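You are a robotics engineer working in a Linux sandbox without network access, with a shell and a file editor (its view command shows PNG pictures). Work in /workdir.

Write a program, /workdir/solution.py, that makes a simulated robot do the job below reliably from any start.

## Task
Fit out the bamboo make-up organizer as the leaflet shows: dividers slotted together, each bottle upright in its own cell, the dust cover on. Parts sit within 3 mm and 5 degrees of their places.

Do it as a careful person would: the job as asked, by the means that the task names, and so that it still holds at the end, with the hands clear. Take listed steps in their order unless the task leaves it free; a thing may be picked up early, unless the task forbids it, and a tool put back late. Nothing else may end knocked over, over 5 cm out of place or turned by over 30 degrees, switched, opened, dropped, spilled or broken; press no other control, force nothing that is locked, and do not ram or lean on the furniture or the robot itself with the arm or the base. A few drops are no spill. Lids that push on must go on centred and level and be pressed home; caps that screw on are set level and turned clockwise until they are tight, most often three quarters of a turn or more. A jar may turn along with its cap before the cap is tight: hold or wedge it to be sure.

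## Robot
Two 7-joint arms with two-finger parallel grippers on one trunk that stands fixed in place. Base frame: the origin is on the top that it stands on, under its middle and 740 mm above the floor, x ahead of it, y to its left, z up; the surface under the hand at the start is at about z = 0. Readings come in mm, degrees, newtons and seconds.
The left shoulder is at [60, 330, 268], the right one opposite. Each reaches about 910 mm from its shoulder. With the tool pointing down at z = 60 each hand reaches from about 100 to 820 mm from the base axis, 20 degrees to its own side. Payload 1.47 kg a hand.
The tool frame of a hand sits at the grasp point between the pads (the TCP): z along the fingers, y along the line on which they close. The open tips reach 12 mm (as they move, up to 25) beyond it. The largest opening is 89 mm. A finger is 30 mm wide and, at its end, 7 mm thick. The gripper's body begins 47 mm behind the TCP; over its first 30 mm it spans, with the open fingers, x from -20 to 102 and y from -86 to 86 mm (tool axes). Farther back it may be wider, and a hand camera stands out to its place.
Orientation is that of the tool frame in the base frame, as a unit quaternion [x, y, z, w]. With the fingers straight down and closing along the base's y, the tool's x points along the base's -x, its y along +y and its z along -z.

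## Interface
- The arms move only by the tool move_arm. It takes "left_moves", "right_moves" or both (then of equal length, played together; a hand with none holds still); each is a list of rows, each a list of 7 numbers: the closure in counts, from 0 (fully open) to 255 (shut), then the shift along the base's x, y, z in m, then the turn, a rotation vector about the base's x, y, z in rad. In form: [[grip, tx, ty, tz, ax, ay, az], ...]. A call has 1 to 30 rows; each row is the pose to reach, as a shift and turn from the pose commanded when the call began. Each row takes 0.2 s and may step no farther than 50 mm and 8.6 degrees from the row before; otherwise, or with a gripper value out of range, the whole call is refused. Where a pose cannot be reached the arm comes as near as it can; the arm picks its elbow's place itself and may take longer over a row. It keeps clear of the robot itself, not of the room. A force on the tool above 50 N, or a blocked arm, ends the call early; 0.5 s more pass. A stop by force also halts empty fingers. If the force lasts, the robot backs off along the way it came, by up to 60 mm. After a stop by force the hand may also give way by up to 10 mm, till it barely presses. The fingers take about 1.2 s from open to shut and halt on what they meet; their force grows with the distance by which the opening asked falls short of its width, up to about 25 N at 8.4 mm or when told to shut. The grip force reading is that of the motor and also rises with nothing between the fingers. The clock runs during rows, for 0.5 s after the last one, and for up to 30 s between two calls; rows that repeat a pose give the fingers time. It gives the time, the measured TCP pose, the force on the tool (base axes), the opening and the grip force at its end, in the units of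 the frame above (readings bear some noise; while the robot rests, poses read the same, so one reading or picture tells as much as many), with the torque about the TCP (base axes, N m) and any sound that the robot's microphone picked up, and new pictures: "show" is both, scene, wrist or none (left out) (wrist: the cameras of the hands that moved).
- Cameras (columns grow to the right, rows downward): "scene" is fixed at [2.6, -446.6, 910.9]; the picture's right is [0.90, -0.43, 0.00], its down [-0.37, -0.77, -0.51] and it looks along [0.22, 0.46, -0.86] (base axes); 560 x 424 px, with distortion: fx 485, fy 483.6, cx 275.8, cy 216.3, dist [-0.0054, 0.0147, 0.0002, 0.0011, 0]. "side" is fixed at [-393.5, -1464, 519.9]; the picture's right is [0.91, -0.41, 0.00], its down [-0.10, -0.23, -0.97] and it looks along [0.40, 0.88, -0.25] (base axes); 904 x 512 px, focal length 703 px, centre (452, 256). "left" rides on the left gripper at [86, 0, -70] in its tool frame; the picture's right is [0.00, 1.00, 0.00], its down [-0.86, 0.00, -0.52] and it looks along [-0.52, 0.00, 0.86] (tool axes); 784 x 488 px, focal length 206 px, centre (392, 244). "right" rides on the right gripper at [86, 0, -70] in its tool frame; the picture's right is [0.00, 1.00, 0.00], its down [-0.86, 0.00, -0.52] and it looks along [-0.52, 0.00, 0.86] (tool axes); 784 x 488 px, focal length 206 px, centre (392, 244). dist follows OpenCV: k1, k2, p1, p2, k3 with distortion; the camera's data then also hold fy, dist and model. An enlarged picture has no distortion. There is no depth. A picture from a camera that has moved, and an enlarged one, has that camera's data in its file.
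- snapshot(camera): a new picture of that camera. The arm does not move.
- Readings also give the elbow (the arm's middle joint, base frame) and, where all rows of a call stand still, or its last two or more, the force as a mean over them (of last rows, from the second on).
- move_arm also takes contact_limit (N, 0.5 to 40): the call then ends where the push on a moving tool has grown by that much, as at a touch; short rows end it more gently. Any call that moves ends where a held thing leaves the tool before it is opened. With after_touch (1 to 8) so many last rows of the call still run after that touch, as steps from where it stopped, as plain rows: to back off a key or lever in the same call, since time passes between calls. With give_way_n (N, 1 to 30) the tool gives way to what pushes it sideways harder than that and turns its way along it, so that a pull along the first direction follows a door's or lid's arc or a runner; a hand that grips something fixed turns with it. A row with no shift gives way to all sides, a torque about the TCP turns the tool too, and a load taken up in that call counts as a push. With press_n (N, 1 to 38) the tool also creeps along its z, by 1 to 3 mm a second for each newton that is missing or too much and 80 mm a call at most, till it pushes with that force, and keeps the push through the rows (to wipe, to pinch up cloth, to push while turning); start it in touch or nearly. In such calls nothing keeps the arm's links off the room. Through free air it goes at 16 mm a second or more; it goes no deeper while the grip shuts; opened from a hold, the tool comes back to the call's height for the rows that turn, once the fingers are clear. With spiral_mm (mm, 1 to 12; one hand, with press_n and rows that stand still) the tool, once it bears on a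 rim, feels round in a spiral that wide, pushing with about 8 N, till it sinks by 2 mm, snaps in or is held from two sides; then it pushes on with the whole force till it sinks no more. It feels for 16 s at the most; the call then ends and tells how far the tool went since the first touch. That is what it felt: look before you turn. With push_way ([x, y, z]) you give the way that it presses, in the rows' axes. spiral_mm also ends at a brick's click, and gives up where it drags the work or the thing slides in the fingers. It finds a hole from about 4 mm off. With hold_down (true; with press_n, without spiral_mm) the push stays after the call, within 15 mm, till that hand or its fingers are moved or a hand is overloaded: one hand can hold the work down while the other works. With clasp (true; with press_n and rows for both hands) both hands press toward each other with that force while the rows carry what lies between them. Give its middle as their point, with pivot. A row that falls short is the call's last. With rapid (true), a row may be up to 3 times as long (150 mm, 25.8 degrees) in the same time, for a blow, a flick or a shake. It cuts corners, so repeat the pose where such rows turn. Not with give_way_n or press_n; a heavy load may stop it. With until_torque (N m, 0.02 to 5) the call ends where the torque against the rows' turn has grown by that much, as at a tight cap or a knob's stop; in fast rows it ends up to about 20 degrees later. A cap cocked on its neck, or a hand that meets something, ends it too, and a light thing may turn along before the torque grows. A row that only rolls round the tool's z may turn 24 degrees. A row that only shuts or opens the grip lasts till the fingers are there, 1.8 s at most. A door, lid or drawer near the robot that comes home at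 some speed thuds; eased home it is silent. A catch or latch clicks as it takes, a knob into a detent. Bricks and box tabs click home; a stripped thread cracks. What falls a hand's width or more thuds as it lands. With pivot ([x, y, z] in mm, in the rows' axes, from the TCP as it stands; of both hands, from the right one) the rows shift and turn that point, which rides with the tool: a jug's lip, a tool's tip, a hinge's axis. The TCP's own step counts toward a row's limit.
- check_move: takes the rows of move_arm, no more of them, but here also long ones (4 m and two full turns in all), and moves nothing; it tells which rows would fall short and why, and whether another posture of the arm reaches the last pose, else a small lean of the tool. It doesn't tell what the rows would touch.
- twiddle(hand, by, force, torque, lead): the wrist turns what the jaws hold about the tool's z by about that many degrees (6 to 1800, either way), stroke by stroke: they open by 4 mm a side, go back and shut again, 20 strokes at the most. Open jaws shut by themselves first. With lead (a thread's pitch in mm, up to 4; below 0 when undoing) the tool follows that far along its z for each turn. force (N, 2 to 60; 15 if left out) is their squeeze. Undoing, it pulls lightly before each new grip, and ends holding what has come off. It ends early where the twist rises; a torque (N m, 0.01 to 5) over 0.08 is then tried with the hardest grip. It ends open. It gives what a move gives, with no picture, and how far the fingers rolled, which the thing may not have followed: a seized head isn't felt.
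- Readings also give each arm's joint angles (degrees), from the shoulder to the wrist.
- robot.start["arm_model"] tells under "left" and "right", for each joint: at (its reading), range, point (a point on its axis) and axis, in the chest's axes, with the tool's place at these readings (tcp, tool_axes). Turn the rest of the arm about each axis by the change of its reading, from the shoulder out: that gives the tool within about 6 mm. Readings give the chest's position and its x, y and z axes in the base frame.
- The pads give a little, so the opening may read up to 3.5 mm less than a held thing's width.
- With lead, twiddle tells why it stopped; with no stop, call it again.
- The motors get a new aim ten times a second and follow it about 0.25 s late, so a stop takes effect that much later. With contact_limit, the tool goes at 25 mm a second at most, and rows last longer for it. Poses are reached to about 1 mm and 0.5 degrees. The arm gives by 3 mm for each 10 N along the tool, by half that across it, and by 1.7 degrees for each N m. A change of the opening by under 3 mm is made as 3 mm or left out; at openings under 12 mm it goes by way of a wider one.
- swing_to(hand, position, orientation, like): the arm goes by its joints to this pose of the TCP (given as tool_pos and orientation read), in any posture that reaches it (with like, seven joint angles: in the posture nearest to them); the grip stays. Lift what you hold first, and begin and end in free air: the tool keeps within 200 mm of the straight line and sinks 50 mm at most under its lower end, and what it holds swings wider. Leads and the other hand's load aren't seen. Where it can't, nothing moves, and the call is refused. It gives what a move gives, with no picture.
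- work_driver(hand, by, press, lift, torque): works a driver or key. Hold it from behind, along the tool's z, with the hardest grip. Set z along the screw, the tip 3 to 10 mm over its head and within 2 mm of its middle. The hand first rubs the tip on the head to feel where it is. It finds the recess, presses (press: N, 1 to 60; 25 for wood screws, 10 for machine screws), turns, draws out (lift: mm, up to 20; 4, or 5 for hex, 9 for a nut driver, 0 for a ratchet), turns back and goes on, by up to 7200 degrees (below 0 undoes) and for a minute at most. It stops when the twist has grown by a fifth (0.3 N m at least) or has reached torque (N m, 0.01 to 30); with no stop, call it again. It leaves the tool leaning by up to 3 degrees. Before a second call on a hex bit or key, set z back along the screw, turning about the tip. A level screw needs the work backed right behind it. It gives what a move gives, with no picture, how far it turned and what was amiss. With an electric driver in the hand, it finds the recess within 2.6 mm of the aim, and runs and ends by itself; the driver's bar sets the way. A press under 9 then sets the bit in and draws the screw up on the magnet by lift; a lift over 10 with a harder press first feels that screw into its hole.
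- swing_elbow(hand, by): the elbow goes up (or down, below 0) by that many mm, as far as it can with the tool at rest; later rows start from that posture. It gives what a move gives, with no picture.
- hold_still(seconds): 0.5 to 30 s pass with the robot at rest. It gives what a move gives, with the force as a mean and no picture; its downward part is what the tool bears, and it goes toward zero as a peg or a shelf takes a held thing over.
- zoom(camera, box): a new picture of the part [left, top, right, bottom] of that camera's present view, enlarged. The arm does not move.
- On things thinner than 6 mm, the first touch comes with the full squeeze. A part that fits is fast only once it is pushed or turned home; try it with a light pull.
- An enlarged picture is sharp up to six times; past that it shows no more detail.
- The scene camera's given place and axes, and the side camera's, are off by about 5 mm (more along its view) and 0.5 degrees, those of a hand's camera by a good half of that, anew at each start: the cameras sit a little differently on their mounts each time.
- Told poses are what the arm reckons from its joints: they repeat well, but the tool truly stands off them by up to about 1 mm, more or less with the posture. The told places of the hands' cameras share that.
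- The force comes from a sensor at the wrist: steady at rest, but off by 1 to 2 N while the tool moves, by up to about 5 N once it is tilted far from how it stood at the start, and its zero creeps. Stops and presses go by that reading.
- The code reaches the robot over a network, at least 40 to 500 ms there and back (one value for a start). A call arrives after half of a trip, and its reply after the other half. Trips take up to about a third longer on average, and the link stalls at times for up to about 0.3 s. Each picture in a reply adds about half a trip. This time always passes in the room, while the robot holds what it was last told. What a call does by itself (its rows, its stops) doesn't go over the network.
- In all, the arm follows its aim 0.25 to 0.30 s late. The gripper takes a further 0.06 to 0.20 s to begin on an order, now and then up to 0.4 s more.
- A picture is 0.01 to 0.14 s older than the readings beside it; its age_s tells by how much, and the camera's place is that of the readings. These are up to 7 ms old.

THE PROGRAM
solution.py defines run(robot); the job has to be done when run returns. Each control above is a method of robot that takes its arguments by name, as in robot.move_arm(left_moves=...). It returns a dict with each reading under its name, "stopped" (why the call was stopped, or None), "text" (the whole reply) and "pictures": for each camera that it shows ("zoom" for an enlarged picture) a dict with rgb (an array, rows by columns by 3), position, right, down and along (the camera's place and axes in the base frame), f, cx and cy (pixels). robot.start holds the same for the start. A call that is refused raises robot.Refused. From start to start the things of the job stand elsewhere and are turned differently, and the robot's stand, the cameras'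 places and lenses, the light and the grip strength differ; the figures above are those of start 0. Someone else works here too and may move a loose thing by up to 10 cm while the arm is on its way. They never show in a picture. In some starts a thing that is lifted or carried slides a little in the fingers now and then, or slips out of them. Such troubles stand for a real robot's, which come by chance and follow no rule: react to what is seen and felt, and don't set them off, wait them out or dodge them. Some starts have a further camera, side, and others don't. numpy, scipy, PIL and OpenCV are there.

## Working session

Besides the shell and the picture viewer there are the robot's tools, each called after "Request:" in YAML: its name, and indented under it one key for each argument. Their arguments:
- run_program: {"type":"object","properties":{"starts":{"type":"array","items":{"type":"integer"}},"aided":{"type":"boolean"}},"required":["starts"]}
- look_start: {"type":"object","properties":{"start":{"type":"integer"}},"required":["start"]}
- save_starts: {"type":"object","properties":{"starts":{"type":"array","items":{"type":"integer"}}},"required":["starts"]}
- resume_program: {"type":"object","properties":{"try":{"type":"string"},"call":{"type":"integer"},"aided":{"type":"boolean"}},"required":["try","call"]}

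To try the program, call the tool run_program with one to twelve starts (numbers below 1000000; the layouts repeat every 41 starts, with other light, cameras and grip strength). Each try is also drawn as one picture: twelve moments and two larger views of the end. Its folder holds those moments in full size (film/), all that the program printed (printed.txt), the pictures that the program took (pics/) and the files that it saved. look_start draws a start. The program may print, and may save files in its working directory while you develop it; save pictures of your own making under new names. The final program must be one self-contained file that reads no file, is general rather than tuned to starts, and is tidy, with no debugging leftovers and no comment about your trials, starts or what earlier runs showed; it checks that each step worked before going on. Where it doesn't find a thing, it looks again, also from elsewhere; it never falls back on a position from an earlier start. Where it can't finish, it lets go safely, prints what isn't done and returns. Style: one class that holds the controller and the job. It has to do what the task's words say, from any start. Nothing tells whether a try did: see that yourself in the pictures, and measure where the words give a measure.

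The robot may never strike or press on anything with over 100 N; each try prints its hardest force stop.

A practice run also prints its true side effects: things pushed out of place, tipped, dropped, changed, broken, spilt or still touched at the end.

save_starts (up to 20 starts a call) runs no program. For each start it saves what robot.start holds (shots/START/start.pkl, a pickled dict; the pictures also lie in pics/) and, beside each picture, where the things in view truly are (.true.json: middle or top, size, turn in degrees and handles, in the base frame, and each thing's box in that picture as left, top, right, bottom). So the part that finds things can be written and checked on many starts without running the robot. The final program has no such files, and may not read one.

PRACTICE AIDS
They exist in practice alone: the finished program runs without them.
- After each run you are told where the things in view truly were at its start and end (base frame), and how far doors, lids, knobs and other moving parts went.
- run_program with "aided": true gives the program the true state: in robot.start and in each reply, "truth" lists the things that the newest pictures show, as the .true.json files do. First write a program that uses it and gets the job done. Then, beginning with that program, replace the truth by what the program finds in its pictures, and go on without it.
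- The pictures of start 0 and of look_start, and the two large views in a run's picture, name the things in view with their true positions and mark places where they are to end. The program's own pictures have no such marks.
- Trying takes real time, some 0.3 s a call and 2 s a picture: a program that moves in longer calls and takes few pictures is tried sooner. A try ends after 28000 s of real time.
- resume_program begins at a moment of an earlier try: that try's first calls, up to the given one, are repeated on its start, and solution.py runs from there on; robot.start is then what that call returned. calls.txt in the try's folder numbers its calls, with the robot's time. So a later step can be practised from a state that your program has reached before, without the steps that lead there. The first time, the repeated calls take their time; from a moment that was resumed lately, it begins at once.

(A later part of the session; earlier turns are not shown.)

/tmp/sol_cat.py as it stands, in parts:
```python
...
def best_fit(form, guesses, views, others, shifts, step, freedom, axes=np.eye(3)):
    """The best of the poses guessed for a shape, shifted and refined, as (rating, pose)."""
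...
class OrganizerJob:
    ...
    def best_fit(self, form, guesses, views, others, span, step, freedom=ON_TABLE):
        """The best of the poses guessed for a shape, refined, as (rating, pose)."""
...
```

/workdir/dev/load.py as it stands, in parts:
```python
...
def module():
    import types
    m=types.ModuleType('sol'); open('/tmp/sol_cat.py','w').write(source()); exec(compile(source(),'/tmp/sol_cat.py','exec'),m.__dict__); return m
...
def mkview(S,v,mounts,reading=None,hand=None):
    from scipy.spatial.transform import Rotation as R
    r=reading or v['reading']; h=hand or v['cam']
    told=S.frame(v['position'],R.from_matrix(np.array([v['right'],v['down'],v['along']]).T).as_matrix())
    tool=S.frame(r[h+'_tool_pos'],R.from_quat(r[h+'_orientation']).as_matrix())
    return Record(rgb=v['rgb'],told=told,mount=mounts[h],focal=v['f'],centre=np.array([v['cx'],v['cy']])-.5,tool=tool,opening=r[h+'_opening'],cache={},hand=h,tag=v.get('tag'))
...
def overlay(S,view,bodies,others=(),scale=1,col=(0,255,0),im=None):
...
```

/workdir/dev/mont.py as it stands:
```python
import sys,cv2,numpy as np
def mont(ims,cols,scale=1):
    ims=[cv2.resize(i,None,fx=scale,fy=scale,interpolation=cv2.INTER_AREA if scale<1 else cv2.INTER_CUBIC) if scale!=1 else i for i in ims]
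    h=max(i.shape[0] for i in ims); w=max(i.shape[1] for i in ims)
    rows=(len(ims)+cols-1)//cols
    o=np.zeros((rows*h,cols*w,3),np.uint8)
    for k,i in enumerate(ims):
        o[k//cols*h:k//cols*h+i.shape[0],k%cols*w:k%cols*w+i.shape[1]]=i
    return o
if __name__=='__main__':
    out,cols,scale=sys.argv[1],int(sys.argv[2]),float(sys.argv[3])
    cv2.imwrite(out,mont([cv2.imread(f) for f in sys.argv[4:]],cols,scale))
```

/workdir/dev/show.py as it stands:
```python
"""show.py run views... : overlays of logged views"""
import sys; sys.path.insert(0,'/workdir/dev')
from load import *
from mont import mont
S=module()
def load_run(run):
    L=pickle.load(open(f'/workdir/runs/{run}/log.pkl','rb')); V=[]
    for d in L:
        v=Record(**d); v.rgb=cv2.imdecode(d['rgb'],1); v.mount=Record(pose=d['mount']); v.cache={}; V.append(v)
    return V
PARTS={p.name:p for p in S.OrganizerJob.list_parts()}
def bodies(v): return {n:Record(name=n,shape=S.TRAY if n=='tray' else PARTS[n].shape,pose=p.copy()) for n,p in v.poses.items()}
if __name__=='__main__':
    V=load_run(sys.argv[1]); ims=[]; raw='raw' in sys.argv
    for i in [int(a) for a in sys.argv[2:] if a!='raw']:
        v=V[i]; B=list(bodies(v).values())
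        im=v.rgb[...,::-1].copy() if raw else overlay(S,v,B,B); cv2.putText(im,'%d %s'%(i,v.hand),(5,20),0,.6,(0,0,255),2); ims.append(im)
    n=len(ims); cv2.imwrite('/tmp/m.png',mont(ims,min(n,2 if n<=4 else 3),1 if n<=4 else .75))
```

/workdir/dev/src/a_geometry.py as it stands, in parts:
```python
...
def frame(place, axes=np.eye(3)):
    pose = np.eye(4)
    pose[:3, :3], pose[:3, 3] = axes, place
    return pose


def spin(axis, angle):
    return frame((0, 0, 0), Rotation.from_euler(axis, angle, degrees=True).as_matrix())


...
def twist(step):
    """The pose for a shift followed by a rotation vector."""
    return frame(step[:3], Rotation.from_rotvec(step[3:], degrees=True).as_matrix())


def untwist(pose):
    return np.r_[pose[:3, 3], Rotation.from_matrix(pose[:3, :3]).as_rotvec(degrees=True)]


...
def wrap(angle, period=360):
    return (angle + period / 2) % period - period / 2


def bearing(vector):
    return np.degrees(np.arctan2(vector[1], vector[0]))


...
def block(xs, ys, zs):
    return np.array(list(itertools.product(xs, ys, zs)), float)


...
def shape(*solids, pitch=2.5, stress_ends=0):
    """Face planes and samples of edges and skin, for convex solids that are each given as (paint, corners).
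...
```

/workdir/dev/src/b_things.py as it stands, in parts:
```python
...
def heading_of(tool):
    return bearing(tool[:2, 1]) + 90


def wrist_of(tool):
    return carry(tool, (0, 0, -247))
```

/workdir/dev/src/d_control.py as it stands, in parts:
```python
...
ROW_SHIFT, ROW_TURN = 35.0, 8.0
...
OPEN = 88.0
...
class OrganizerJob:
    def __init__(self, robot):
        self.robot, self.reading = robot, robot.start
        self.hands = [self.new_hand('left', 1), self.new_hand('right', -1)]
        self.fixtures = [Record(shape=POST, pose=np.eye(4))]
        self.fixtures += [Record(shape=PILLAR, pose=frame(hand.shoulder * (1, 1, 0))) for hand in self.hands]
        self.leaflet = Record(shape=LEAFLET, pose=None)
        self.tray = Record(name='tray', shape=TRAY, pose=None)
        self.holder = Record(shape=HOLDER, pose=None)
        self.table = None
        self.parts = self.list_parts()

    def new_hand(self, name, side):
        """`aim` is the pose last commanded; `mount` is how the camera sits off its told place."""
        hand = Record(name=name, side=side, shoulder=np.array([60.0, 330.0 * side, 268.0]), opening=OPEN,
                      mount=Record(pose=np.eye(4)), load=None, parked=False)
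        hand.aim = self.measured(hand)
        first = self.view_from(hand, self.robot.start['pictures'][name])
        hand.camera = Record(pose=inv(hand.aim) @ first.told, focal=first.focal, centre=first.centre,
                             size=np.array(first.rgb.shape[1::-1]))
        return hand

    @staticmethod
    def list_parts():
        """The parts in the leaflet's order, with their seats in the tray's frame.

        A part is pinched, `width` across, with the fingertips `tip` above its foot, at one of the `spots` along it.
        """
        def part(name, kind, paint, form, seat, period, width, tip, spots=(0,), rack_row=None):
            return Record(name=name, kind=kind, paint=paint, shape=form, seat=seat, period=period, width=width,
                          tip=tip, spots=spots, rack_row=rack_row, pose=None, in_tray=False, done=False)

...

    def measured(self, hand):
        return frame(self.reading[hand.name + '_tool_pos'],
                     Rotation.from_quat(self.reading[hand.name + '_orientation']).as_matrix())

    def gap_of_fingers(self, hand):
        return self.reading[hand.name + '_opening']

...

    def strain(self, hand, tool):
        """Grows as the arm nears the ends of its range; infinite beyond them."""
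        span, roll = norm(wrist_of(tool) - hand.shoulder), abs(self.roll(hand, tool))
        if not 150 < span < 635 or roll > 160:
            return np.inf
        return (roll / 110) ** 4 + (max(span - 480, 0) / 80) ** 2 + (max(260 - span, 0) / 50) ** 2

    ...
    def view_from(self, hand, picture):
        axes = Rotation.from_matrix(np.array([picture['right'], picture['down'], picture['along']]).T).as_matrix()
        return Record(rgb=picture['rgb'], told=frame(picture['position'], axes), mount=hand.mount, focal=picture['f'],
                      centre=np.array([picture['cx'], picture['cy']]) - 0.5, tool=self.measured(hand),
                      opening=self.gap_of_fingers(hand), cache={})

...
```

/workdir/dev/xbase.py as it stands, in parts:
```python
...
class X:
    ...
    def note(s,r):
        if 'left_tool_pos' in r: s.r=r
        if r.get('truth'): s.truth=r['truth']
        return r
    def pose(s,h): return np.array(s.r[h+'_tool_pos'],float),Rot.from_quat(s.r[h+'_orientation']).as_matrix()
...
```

Request:
resume_program:
  try: "011_start0"
  call: 106
  aided: true

```text
start 0: the program ran to its end; ended at 215 s after 68 calls; force stops 0; side effects: og long1 is still touched; picture: runs/014_start0/film.png
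truly, at the start (base frame, mm): bamboo organizer middle [439.0, 53.0, 19.0], turned 101.0 degrees; long brown divider middle [134.0, 176.0, 23.0], turned -81.0 degrees; short cream divider middle [213.0, 189.0, 23.0], turned -81.0 degrees; long brown divider middle [174.0, 182.0, 23.0], turned -81.0 degrees; short cream divider middle [253.0, 195.0, 23.0], turned -81.0 degrees; brown foundation bottle middle [173.0, -283.0, 37.0], turned 122.0 degrees; beige foundation bottle middle [439.0, -215.0, 37.0], turned 117.0 degrees; cream foundation bottle middle [377.0, -198.0, 37.0], turned -18.0 degrees; purple nail lacquer bottle middle [193.0, -25.0, 35.0], turned -23.0 degrees; red nail lacquer bottle middle [358.0, -398.0, 35.0], turned -121.0 degrees; pink nail lacquer bottle middle [531.0, -105.0, 35.0], turned 45.0 degrees; green serum bottle middle [275.0, 43.0, 39.0], turned -53.0 degrees; orange serum bottle middle [342.0, -87.0, 39.0], turned 173.0 degrees; blue serum bottle middle [285.0, -257.0, 39.0], turned -107.0 degrees; clear dust cover middle [527.0, 297.0, 55.0], turned 59.0 degrees; divider holder middle [193.0, 186.0, 9.0], turned -81.0 degrees
truly, at the end (base frame, mm): bamboo organizer middle [438.0, 53.0, 19.0], turned 100.0 degrees; long brown divider middle [136.0, 175.0, 23.0], turned -80.0 degrees; short cream divider middle [215.0, 190.0, 23.0], turned -80.0 degrees; long brown divider middle [447.0, 24.0, 60.0], turned 10.0 degrees; short cream divider middle [254.0, 197.0, 23.0], turned -80.0 degrees; brown foundation bottle middle [173.0, -283.0, 37.0], turned 122.0 degrees; beige foundation bottle middle [439.0, -215.0, 37.0], turned 117.0 degrees; cream foundation bottle middle [377.0, -198.0, 37.0], turned -18.0 degrees; purple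 nail lacquer bottle middle [193.0, -25.0, 35.0], turned -23.0 degrees; red nail lacquer bottle middle [358.0, -398.0, 35.0], turned -121.0 degrees; pink nail lacquer bottle middle [531.0, -105.0, 35.0], turned 45.0 degrees; green serum bottle middle [275.0, 43.0, 39.0], turned -53.0 degrees; orange serum bottle middle [342.0, -87.0, 39.0], turned 173.0 degrees; blue serum bottle middle [285.0, -257.0, 39.0], turned -107.0 degrees; clear dust cover middle [527.0, 297.0, 55.0], turned 59.0 degrees; organizer leaflet middle [695.0, -39.0, 133.0], turned -89.0 degrees
['stopped', 'text', '2.03 times; it has an f, cx and cy of its own', 'truth']
u -2.5 [-2.51 -0.35] 38.6:-0.3,-0.0,0.0|-0.05 38.5:-0.3,-0.0,-0.3|-0.05 37.1:0.0,0.0,-0.2|-0.00 35.9:-0.1,-0.8,0.6|0.05 35.0:0.3,-1.0,0.2|0.01 33.9:-0.2,-1.2,0.2|0.03 32.7:0.5,-0.2,0.1|0.00 32.3:0.1,-0.0,0.0|0.01 30.7:0.1,-0.2,-0.2|-0.00 30.8:-0.0,-0.1,-0.2|-0.00
u -1.5 [-2.06 -0.13] 38.6:-0.2,-0.1,0.1|-0.03 38.6:-0.2,0.2,0.1|-0.01 36.2:0.0,0.0,0.1|0.01 36.4:-0.1,-0.2,0.0|-0.02 35.5:-2.5,-0.0,1.2|0.00 34.8:-2.9,-0.1,3.0|-0.14
u -3.5 [-2.73  0.1 ] 38.4:0.1,-0.1,0.0|0.01 38.4:0.2,-0.1,0.1|0.03 36.7:0.7,-0.3,0.4|0.04 36.7:0.6,-0.2,0.5|0.04 35.8:2.6,-0.4,2.6|0.10
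u -0.5 [-0.03 -0.71] 38.7:-0.2,-0.2,0.0|-0.03 37.6:-0.5,-0.1,0.0|-0.02 37.6:-0.1,0.1,0.2|-0.04 37.1:-0.7,0.7,2.9|-0.22
u -4.5 [-4.11 -0.77] 38.9:0.2,-0.1,0.0|0.02 38.3:0.5,-0.1,1.5|0.09 37.0:1.0,0.3,1.2|0.00 36.7:2.4,0.9,1.9|0.04
u 0.5 [0.74 0.17] 38.6:-0.4,-0.1,-0.1|-0.06 38.7:-0.0,-0.1,0.0|-0.00 37.2:0.3,-0.9,2.2|-0.23
```

```bash
cd /workdir && cat > dev/c9.py <<'E'
import sys,time; sys.path.insert(0,'/workdir/dev')
from show import *
globals().update(S.__dict__)
V=load_run('011_start0'); v17=V[17]; B=bodies(v17)
L=pickle.load(open('/workdir/runs/014_start0/log.pkl','rb')); ims=[]
hold=inv(v17.tool)@B['long divider 1'].pose
for m in (v17.mount.pose, twist(np.array([-0.57,-0.63,0.47,-0.08,0.2,0.08]))):
  for d in L:
    v=mkview(S,dict(d['pic'],reading=d['reading'],cam='left'),{'left':Record(pose=m)})
    b=Record(shape=LONG,pose=v.tool@hold); t=Record(shape=TRAY,pose=B['tray'].pose.copy())
    st=fit(t,[v],[b],(4,4,0,0,0,4),2)
    sh=block(np.arange(-6,6.1,.75),np.arange(-1.5,1.6,.75),[0])@b.pose[:3,:3].T
    sc,p=best_fit(LONG,[b.pose],[v],[t],sh,.75,(2,.7,1,.3,1,.5),v.tool[:3,:3]); b.pose=p
    rel=untwist(inv(t.pose@PARTS['long divider 1'].seat)@p); sg=np.sign((t.pose@PARTS['long divider 1'].seat)[:3,0]@v.tool[:3,0])
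    if abs(rel[5])>90: rel=untwist(inv(t.pose@PARTS['long divider 1'].seat@spin('z',180))@p)
    print(d['tag'],'%.2f %.2f'%(st,sc),'here',d['here'],'centre at u=%.2f'%(d['here'][0]-rel[0]*np.sign(p[:3,0]@v.tool[:3,0])),rel,'hold',untwist(inv(v.tool@hold)@p))
    if len(ims)<2: ims.append(overlay(S,v,[b,t],[b,t],1.5))
cv2.imwrite('/tmp/m.png',mont(ims,2,1)); print(L[0]['pic']['rgb'].shape)
E
python3 dev/c9.py
```

```text
offset 0.99 0.61 here [-11.89   0.05  46.  ] centre at u=-1.94 [-9.95  0.57 38.06 -0.01  0.24 -0.27] hold [ 4.71  0.55  0.16 -0.01  0.24 -0.31]
inline 0.99 0.59 here [-0.16 -0.89 46.  ] centre at u=-2.30 [ 2.14 -0.39 37.53  0.05 -0.32 -0.36] hold [ 5.29  0.75 -0.37  0.05 -0.32 -0.33]
after -2.5 0.99 0.55 here [-2.34  0.53 45.6 ] centre at u=-2.02 [-0.32  0.32 36.8   0.18  0.29  0.03] hold [ 4.93  0.65 -0.7   0.18  0.29 -0.24]
after -1.5 0.98 0.51 here [-0.64  0.93 44.7 ] centre at u=-1.28 [ 0.64  0.98 36.28  0.16  0.06 -0.04] hold [ 4.73  0.65 -0.32  0.16  0.06 -0.23]
after -3.5 0.99 0.53 here [-4.84  0.79 44.6 ] centre at u=-2.14 [-2.7   0.63 36.38  0.2   0.51  0.07] hold [ 4.87  0.79 -0.12  0.2   0.51 -0.27]
after -0.5 0.99 0.56 here [-0.79  0.65 44.8 ] centre at u=-2.24 [ 1.45  0.66 36.76  0.01  0.24  0.04] hold [ 5.08  0.65  0.06  0.01  0.24 -0.18]
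after -4.5 0.98 0.56 here [-5.36  0.17 44.8 ] centre at u=-2.59 [-2.77  0.4  36.75  0.12  0.79  0.11] hold [ 4.34  0.66  0.05  0.12  0.79 -0.21]
after 0.5 0.99 0.63 here [-0.36  0.27 45.  ] centre at u=-3.23 [ 2.88  0.69 36.51 -0.05 -0.33  0.09] hold [ 5.08  0.63 -0.39 -0.06 -0.33 -0.32]
offset 0.99 0.62 here [-11.89   0.05  46.  ] centre at u=-1.93 [-9.95  0.4  37.82  0.15  0.56 -0.3 ] hold [ 4.8  -0.3  -0.08  0.15  0.57  0.19]
inline 0.98 0.59 here [-0.16 -0.89 46.  ] centre at u=-2.37 [ 2.21 -0.59 37.51  0.18 -0.29 -0.37] hold [ 5.46 -0.14 -0.39  0.18 -0.29  0.2 ]
after -2.5 0.99 0.49 here [-2.34  0.53 45.6 ] centre at u=-2.16 [-0.18  0.11 37.32  0.24 -0.01 -0.04] hold [ 5.19 -0.24 -0.18  0.24 -0.01  0.25]
after -1.5 0.99 0.47 here [-0.64  0.93 44.7 ] centre at u=-2.04 [ 1.4   0.75 36.47  0.12 -0.24 -0.17] hold [ 5.61 -0.24 -0.13  0.12 -0.24  0.19]
after -3.5 0.99 0.53 here [-4.84  0.79 44.6 ] centre at u=-2.22 [-2.61  0.41 36.26  0.32  0.53  0.07] hold [ 5.05 -0.11 -0.24  0.32  0.53  0.25]
after -0.5 0.99 0.53 here [-0.79  0.65 44.8 ] centre at u=-2.33 [ 1.54  0.42 36.13  0.15 -0.49  0.06] hold [ 5.27 -0.27 -0.57  0.15 -0.49  0.38]
after -4.5 0.99 0.56 here [-5.36  0.17 44.8 ] centre at u=-2.65 [-2.71  0.21 36.62  0.26  0.84  0.08] hold [ 4.51 -0.21 -0.08  0.26  0.84  0.3 ]
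after 0.5 0.99 0.63 here [-0.36  0.27 45.  ] centre at u=-3.30 [ 2.94  0.52 36.44  0.1  -0.25  0.04] hold [ 5.24 -0.22 -0.46  0.1  -0.25  0.18]
(488, 784, 3)
```

View /tmp/m.png

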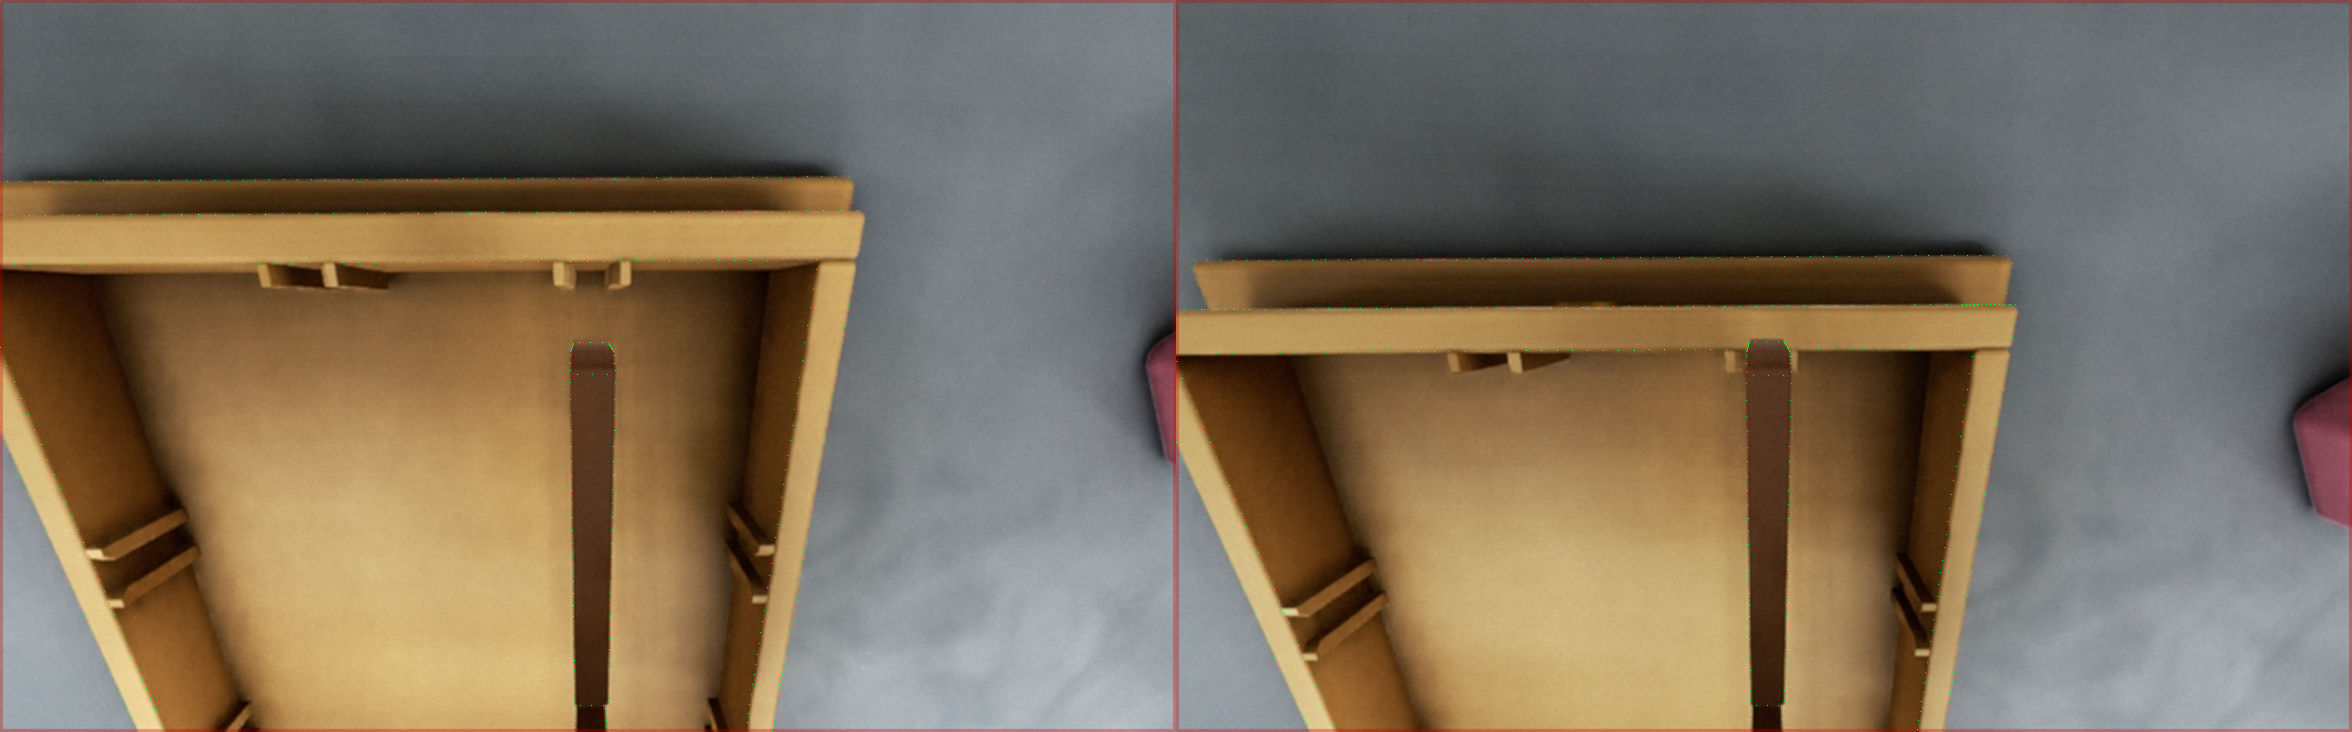

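```bash
cd /workdir
python3 - <<'E'
import re
p='/workdir/dev/src/d_control.py'; s=open(p).read()
s=s.replace('''        self.robot, self.reading = robot, robot.start
        self.hands = [self.new_hand('left', 1), self.new_hand('right', -1)]
''','''        self.robot = robot
        self.hands = [Record(name=name, side=side, shoulder=np.array([60.0, 330.0 * side, 268.0]), opening=OPEN,
                             mount=Record(pose=np.eye(4)), load=None, parked=False)
                      for name, side in (('left', 1), ('right', -1))]
        self.note(robot.start)
        for hand in self.hands:
            first = self.view_from(hand, robot.start['pictures'][hand.name])
            hand.camera = Record(pose=inv(hand.tool) @ first.told, focal=first.focal, centre=first.centre,
                                 size=np.array(first.rgb.shape[1::-1]))
''')
a=s.index("    def new_hand"); b=s.index("    @staticmethod\n    def list_parts")
s=s[:a]+s[b:]
a=s.index("    def measured(self"); b=s.index("    def strain(")
s=s[:a]+'''    def note(self, reading):
        """Takes in what the robot tells about its hands."""
        self.reading = reading
        for hand in self.hands:
            place, turn, force, hand.gap, hand.joints = (reading[f'{hand.name}_{key}'] for key in (
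                'tool_pos', 'orientation', 'contact_force', 'opening', 'joint angles'))
            hand.tool, hand.force = frame(place, Rotation.from_quat(turn).as_matrix()), np.array(force, float)
            if hand.load:
                hand.load.pose = hand.tool @ hand.hold

    @staticmethod
    def rows(hand, poses):
        grip = int(np.interp(hand.opening, (0, 8.1, 15.9, 26.1, 46.8, 68.1, 88), (255, 230, 210, 180, 120, 60, 0)))
        return {hand.name + '_moves': [
            [grip, *((pose[:3, 3] - hand.tool[:3, 3]) / 1000).tolist(),
             *Rotation.from_matrix(pose[:3, :3] @ hand.tool[:3, :3].T).as_rotvec().tolist()] for pose in poses]}

    def play(self, hand, poses, **options):
        """Takes the hand through poses that lie a row apart; tells whether it got to the last, with its load."""
        hand.parked = False
        for first in range(0, len(poses), 20):
            batch = poses[first:first + 20]
            batch = self.line(hand.tool, batch[0]) + batch[1:]
            self.note(self.robot.move_arm(**self.rows(hand, batch), **options))
            if hand.load and not self.holds(hand, hand.load):
                self.lose(hand.load)
                hand.load = None
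                return False
            off = untwist(inv(batch[-1]) @ hand.tool)
            if self.reading['stopped'] or norm(off[:3]) > 8 or norm(off[3:]) > 3:
                return False
        return True

    @staticmethod
    def holds(hand, part):
        return -3.8 < hand.gap - part.width < 2

    def set_fingers(self, hand, opening):
        hand.opening = opening
        self.play(hand, [hand.tool] * 3)

    @staticmethod
    def line(start, end, stride=ROW_SHIFT):
        shift, turn = end[:3, 3] - start[:3, 3], untwist(end @ inv(start))[3:]
        count = int(np.ceil(max(norm(shift) / stride, norm(turn) / ROW_TURN, 1.001) - 0.01))
        return [frame(start[:3, 3] + t * shift, twist(np.r_[0, 0, 0, t * turn])[:3, :3] @ start[:3, :3])
                for t in np.arange(1, count + 1) / count]

    def slide(self, hand, end, stride=ROW_SHIFT):
        return self.play(hand, self.line(hand.tool, end, stride) + [end] * 2)

    def feel(self, hand, end, limit=4):
        """Goes straight and slowly toward a pose; tells whether the tool met nothing on the way."""
        return self.play(hand, self.line(hand.tool, end, 5) + [end], contact_limit=limit)

    def settle(self, hand, end, within=0.4):
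        """Works off what the arm is short of a pose close by."""
        for _ in range(4):
            off = untwist(inv(end) @ hand.tool)
            if norm(off[:3]) < within and norm(off[3:]) < within / 2:
                break
            if not self.play(hand, [end @ twist(0.25 * off)] * 3):
                return False
        return True

    @staticmethod
    def roll(hand, tool):
        """How far the camera is turned from pointing away from the shoulder; the last joint ends at about 180."""
        angle = wrap(heading_of(tool) - bearing(wrist_of(tool) - hand.shoulder))
        if tool is hand.tool:
            joint = hand.side * hand.joints[6]
            return joint + wrap(angle - joint)
        return angle

'''+s[b:]
s=s.replace('hand.aim','hand.tool').replace('tool=self.measured(hand),\n                      opening=self.gap_of_fingers(hand), cache={})','tool=hand.tool,\n                      opening=hand.gap, cache={})')
open(p,'w').write(s)
E
grep -n "joint angles" -r runs/010_start12/printed.txt | head -2; python3 - <<'E'
import pickle,numpy as np,sys
sys.path.insert(0,'/workdir/dev')
from load import *
S=module()
for s in (12,26):
  L=pickle.load(open(f'/workdir/runs/010_start{s}/log.pkl','rb'))
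  for v in L[:14]:
    r=v['reading'];h=v['cam']
    if h not in('left','right'): continue
    from scipy.spatial.transform import Rotation as R
    T=S.frame(r[h+'_tool_pos'],R.from_quat(r[h+'_orientation']).as_matrix()); sh=np.array([60,330*(1 if h=='left' else -1),268])
    print(s,h,v.get('tag'),'roll %.0f'%S.wrap(S.heading_of(T)-S.bearing(S.wrist_of(T)-sh)),np.array(r[h+'_joint angles']).round())
st=pickle.load(open('/workdir/shots/0/start.pkl','rb'))
for h in('left','right'):
    m=st['arm_model'][h]; print(h,{k:v for k,v in m.items() if k!='joints'} if 'joints' in m else m.keys())
    for j in m.get('joints',[]): print(j)
print(st['text'][-900:])
E
```

```text
12 left full roll -180 [  79.  -42.  -48.  107.  -31.  102. -148.]
12 right full roll 154 [  72.  -12.  -39.   98.   -8.   91. -147.]
12 left up roll -180 [  79.  -42.  -48.  107.  -31.  102. -148.]
12 right up roll 154 [  72.  -12.  -39.   98.   -8.   91. -147.]
12 left front roll 0 [ 22. -43. -14. 133.  -9.  89.  12.]
12 left side roll 62 [-13. -57.  -8. 140.  -6.  97.  72.]
12 right front roll 0 [ 22. -42. -14. 133.  -9.  89.  12.]
12 right side roll -62 [-13. -57.  -7. 140.  -6.  97.  72.]
12 right mid roll 29 [ 52. -20.   8. 119.   3.  81. -31.]
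12 left mid roll -28 [ 60. -20.   1. 119.   0.  81. -29.]
26 left full roll -145 [  26.    4.    9.   84.   -1.   92. -145.]
26 right full roll -163 [-64. -24.  35. 107.  14.  93. 150.]
26 left up roll -145 [  26.    4.    9.   84.   -1.   92. -145.]
26 right up roll -163 [-64. -24.  35. 107.  14.  93. 150.]
26 left front roll 0 [ -9. -41.   6. 133.   4.  88.  -5.]
26 left side roll 62 [-42. -57.   7. 140.   6.  97.  53.]
26 right front roll 0 [-12. -41.   8. 133.   5.  88.  -6.]
26 right side roll -62 [-45. -58.   8. 140.   8.  97.  50.]
26 right mid roll 29 [ 18. -25.  34. 118.  14.  84. -42.]
26 left mid roll -29 [ 27. -23.  28. 118.  11.  83. -39.]
left dict_keys(['at', 'range', 'point', 'axis', 'slides', 'tcp', 'tool_axes'])
right dict_keys(['at', 'range', 'point', 'axis', 'slides', 'tcp', 'tool_axes'])
time_s: 0.0
left_tool_pos: [382.0, 86.3, 337.7]
left_orientation: [0.0, 1.0, 0.0, -0.001]
left_contact_force: [0.0, 0.0, 0.0]
left_moment: [0.0, 0.0, 0.0]
left_opening: 88.8
left_gripper_force: 0.0
left_joint angles: [37.3, -14.5, -0.2, 114.0, 0.0, 80.5, -142.9]
left_elbow: [42.0, 344.0, 565.1]
right_tool_pos: [407.4, -276.7, 280.1]
right_orientation: [0.0, 1.0, 0.0, 0.0]
right_contact_force: [0.0, 0.0, 0.0]
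right_moment: [0.0, 0.0, 0.0]
right_opening: 88.8
right_gripper_force: 0.1
right_joint angles: [83.4, -51.1, -52.7, 129.1, -38.3, 88.3, -134.7]
right_elbow: [77.9, -541.0, 476.9]
chest position: [0.1, -0.0, 268.1]
chest axes: [[1.0, -0.0002, 0.0], [0.0002, 1.0, 0.0], [0.0, 0.0, 1.0]]
```

```bash
cd /workdir && python3 - <<'E'
import pickle,numpy as np
np.set_printoptions(precision=2,suppress=True,linewidth=160)
st=pickle.load(open('/workdir/shots/0/start.pkl','rb'))
for h in('left','right'):
    m=st['arm_model'][h]
    for k in ('at','range','tcp'): print(h,k,np.array(m[k]).tolist())
print(np.array(m['point'])); print(np.array(m['axis']))
E
```

```text
left at [37.32, -14.49, -0.22, 114.03, 0.0, 80.54, -142.87]
left range [[-175.0, 175.0], [-116.0, 118.0], [-175.0, 175.0], [-3.0, 181.0], [-175.0, 175.0], [-95.0, 178.0], [-175.0, 175.0]]
left tcp [382.0, 86.4, 69.6]
right at [83.43, -51.05, -52.74, 129.11, -38.26, 88.27, -134.71]
right range [[-175.0, 175.0], [-116.0, 118.0], [-175.0, 175.0], [-3.0, 181.0], [-175.0, 175.0], [-95.0, 178.0], [-175.0, 175.0]]
right tcp [407.4, -276.7, 12.2]
[[  60.  -330.     0. ]
 [  60.  -330.     0. ]
 [  33.9 -556.4  184.2]
 [  77.7 -541.3  208.9]
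 [ 354.1 -330.5  259. ]
 [ 354.1 -330.5  259. ]
 [ 407.5 -276.6  162. ]]
[[ 0.    0.    1.  ]
 [-0.99  0.11  0.  ]
 [-0.09 -0.77  0.63]
 [-0.54  0.57  0.62]
 [ 0.7   0.71 -0.03]
 [-0.71  0.7   0.  ]
 [-0.   -0.   -1.  ]]
```

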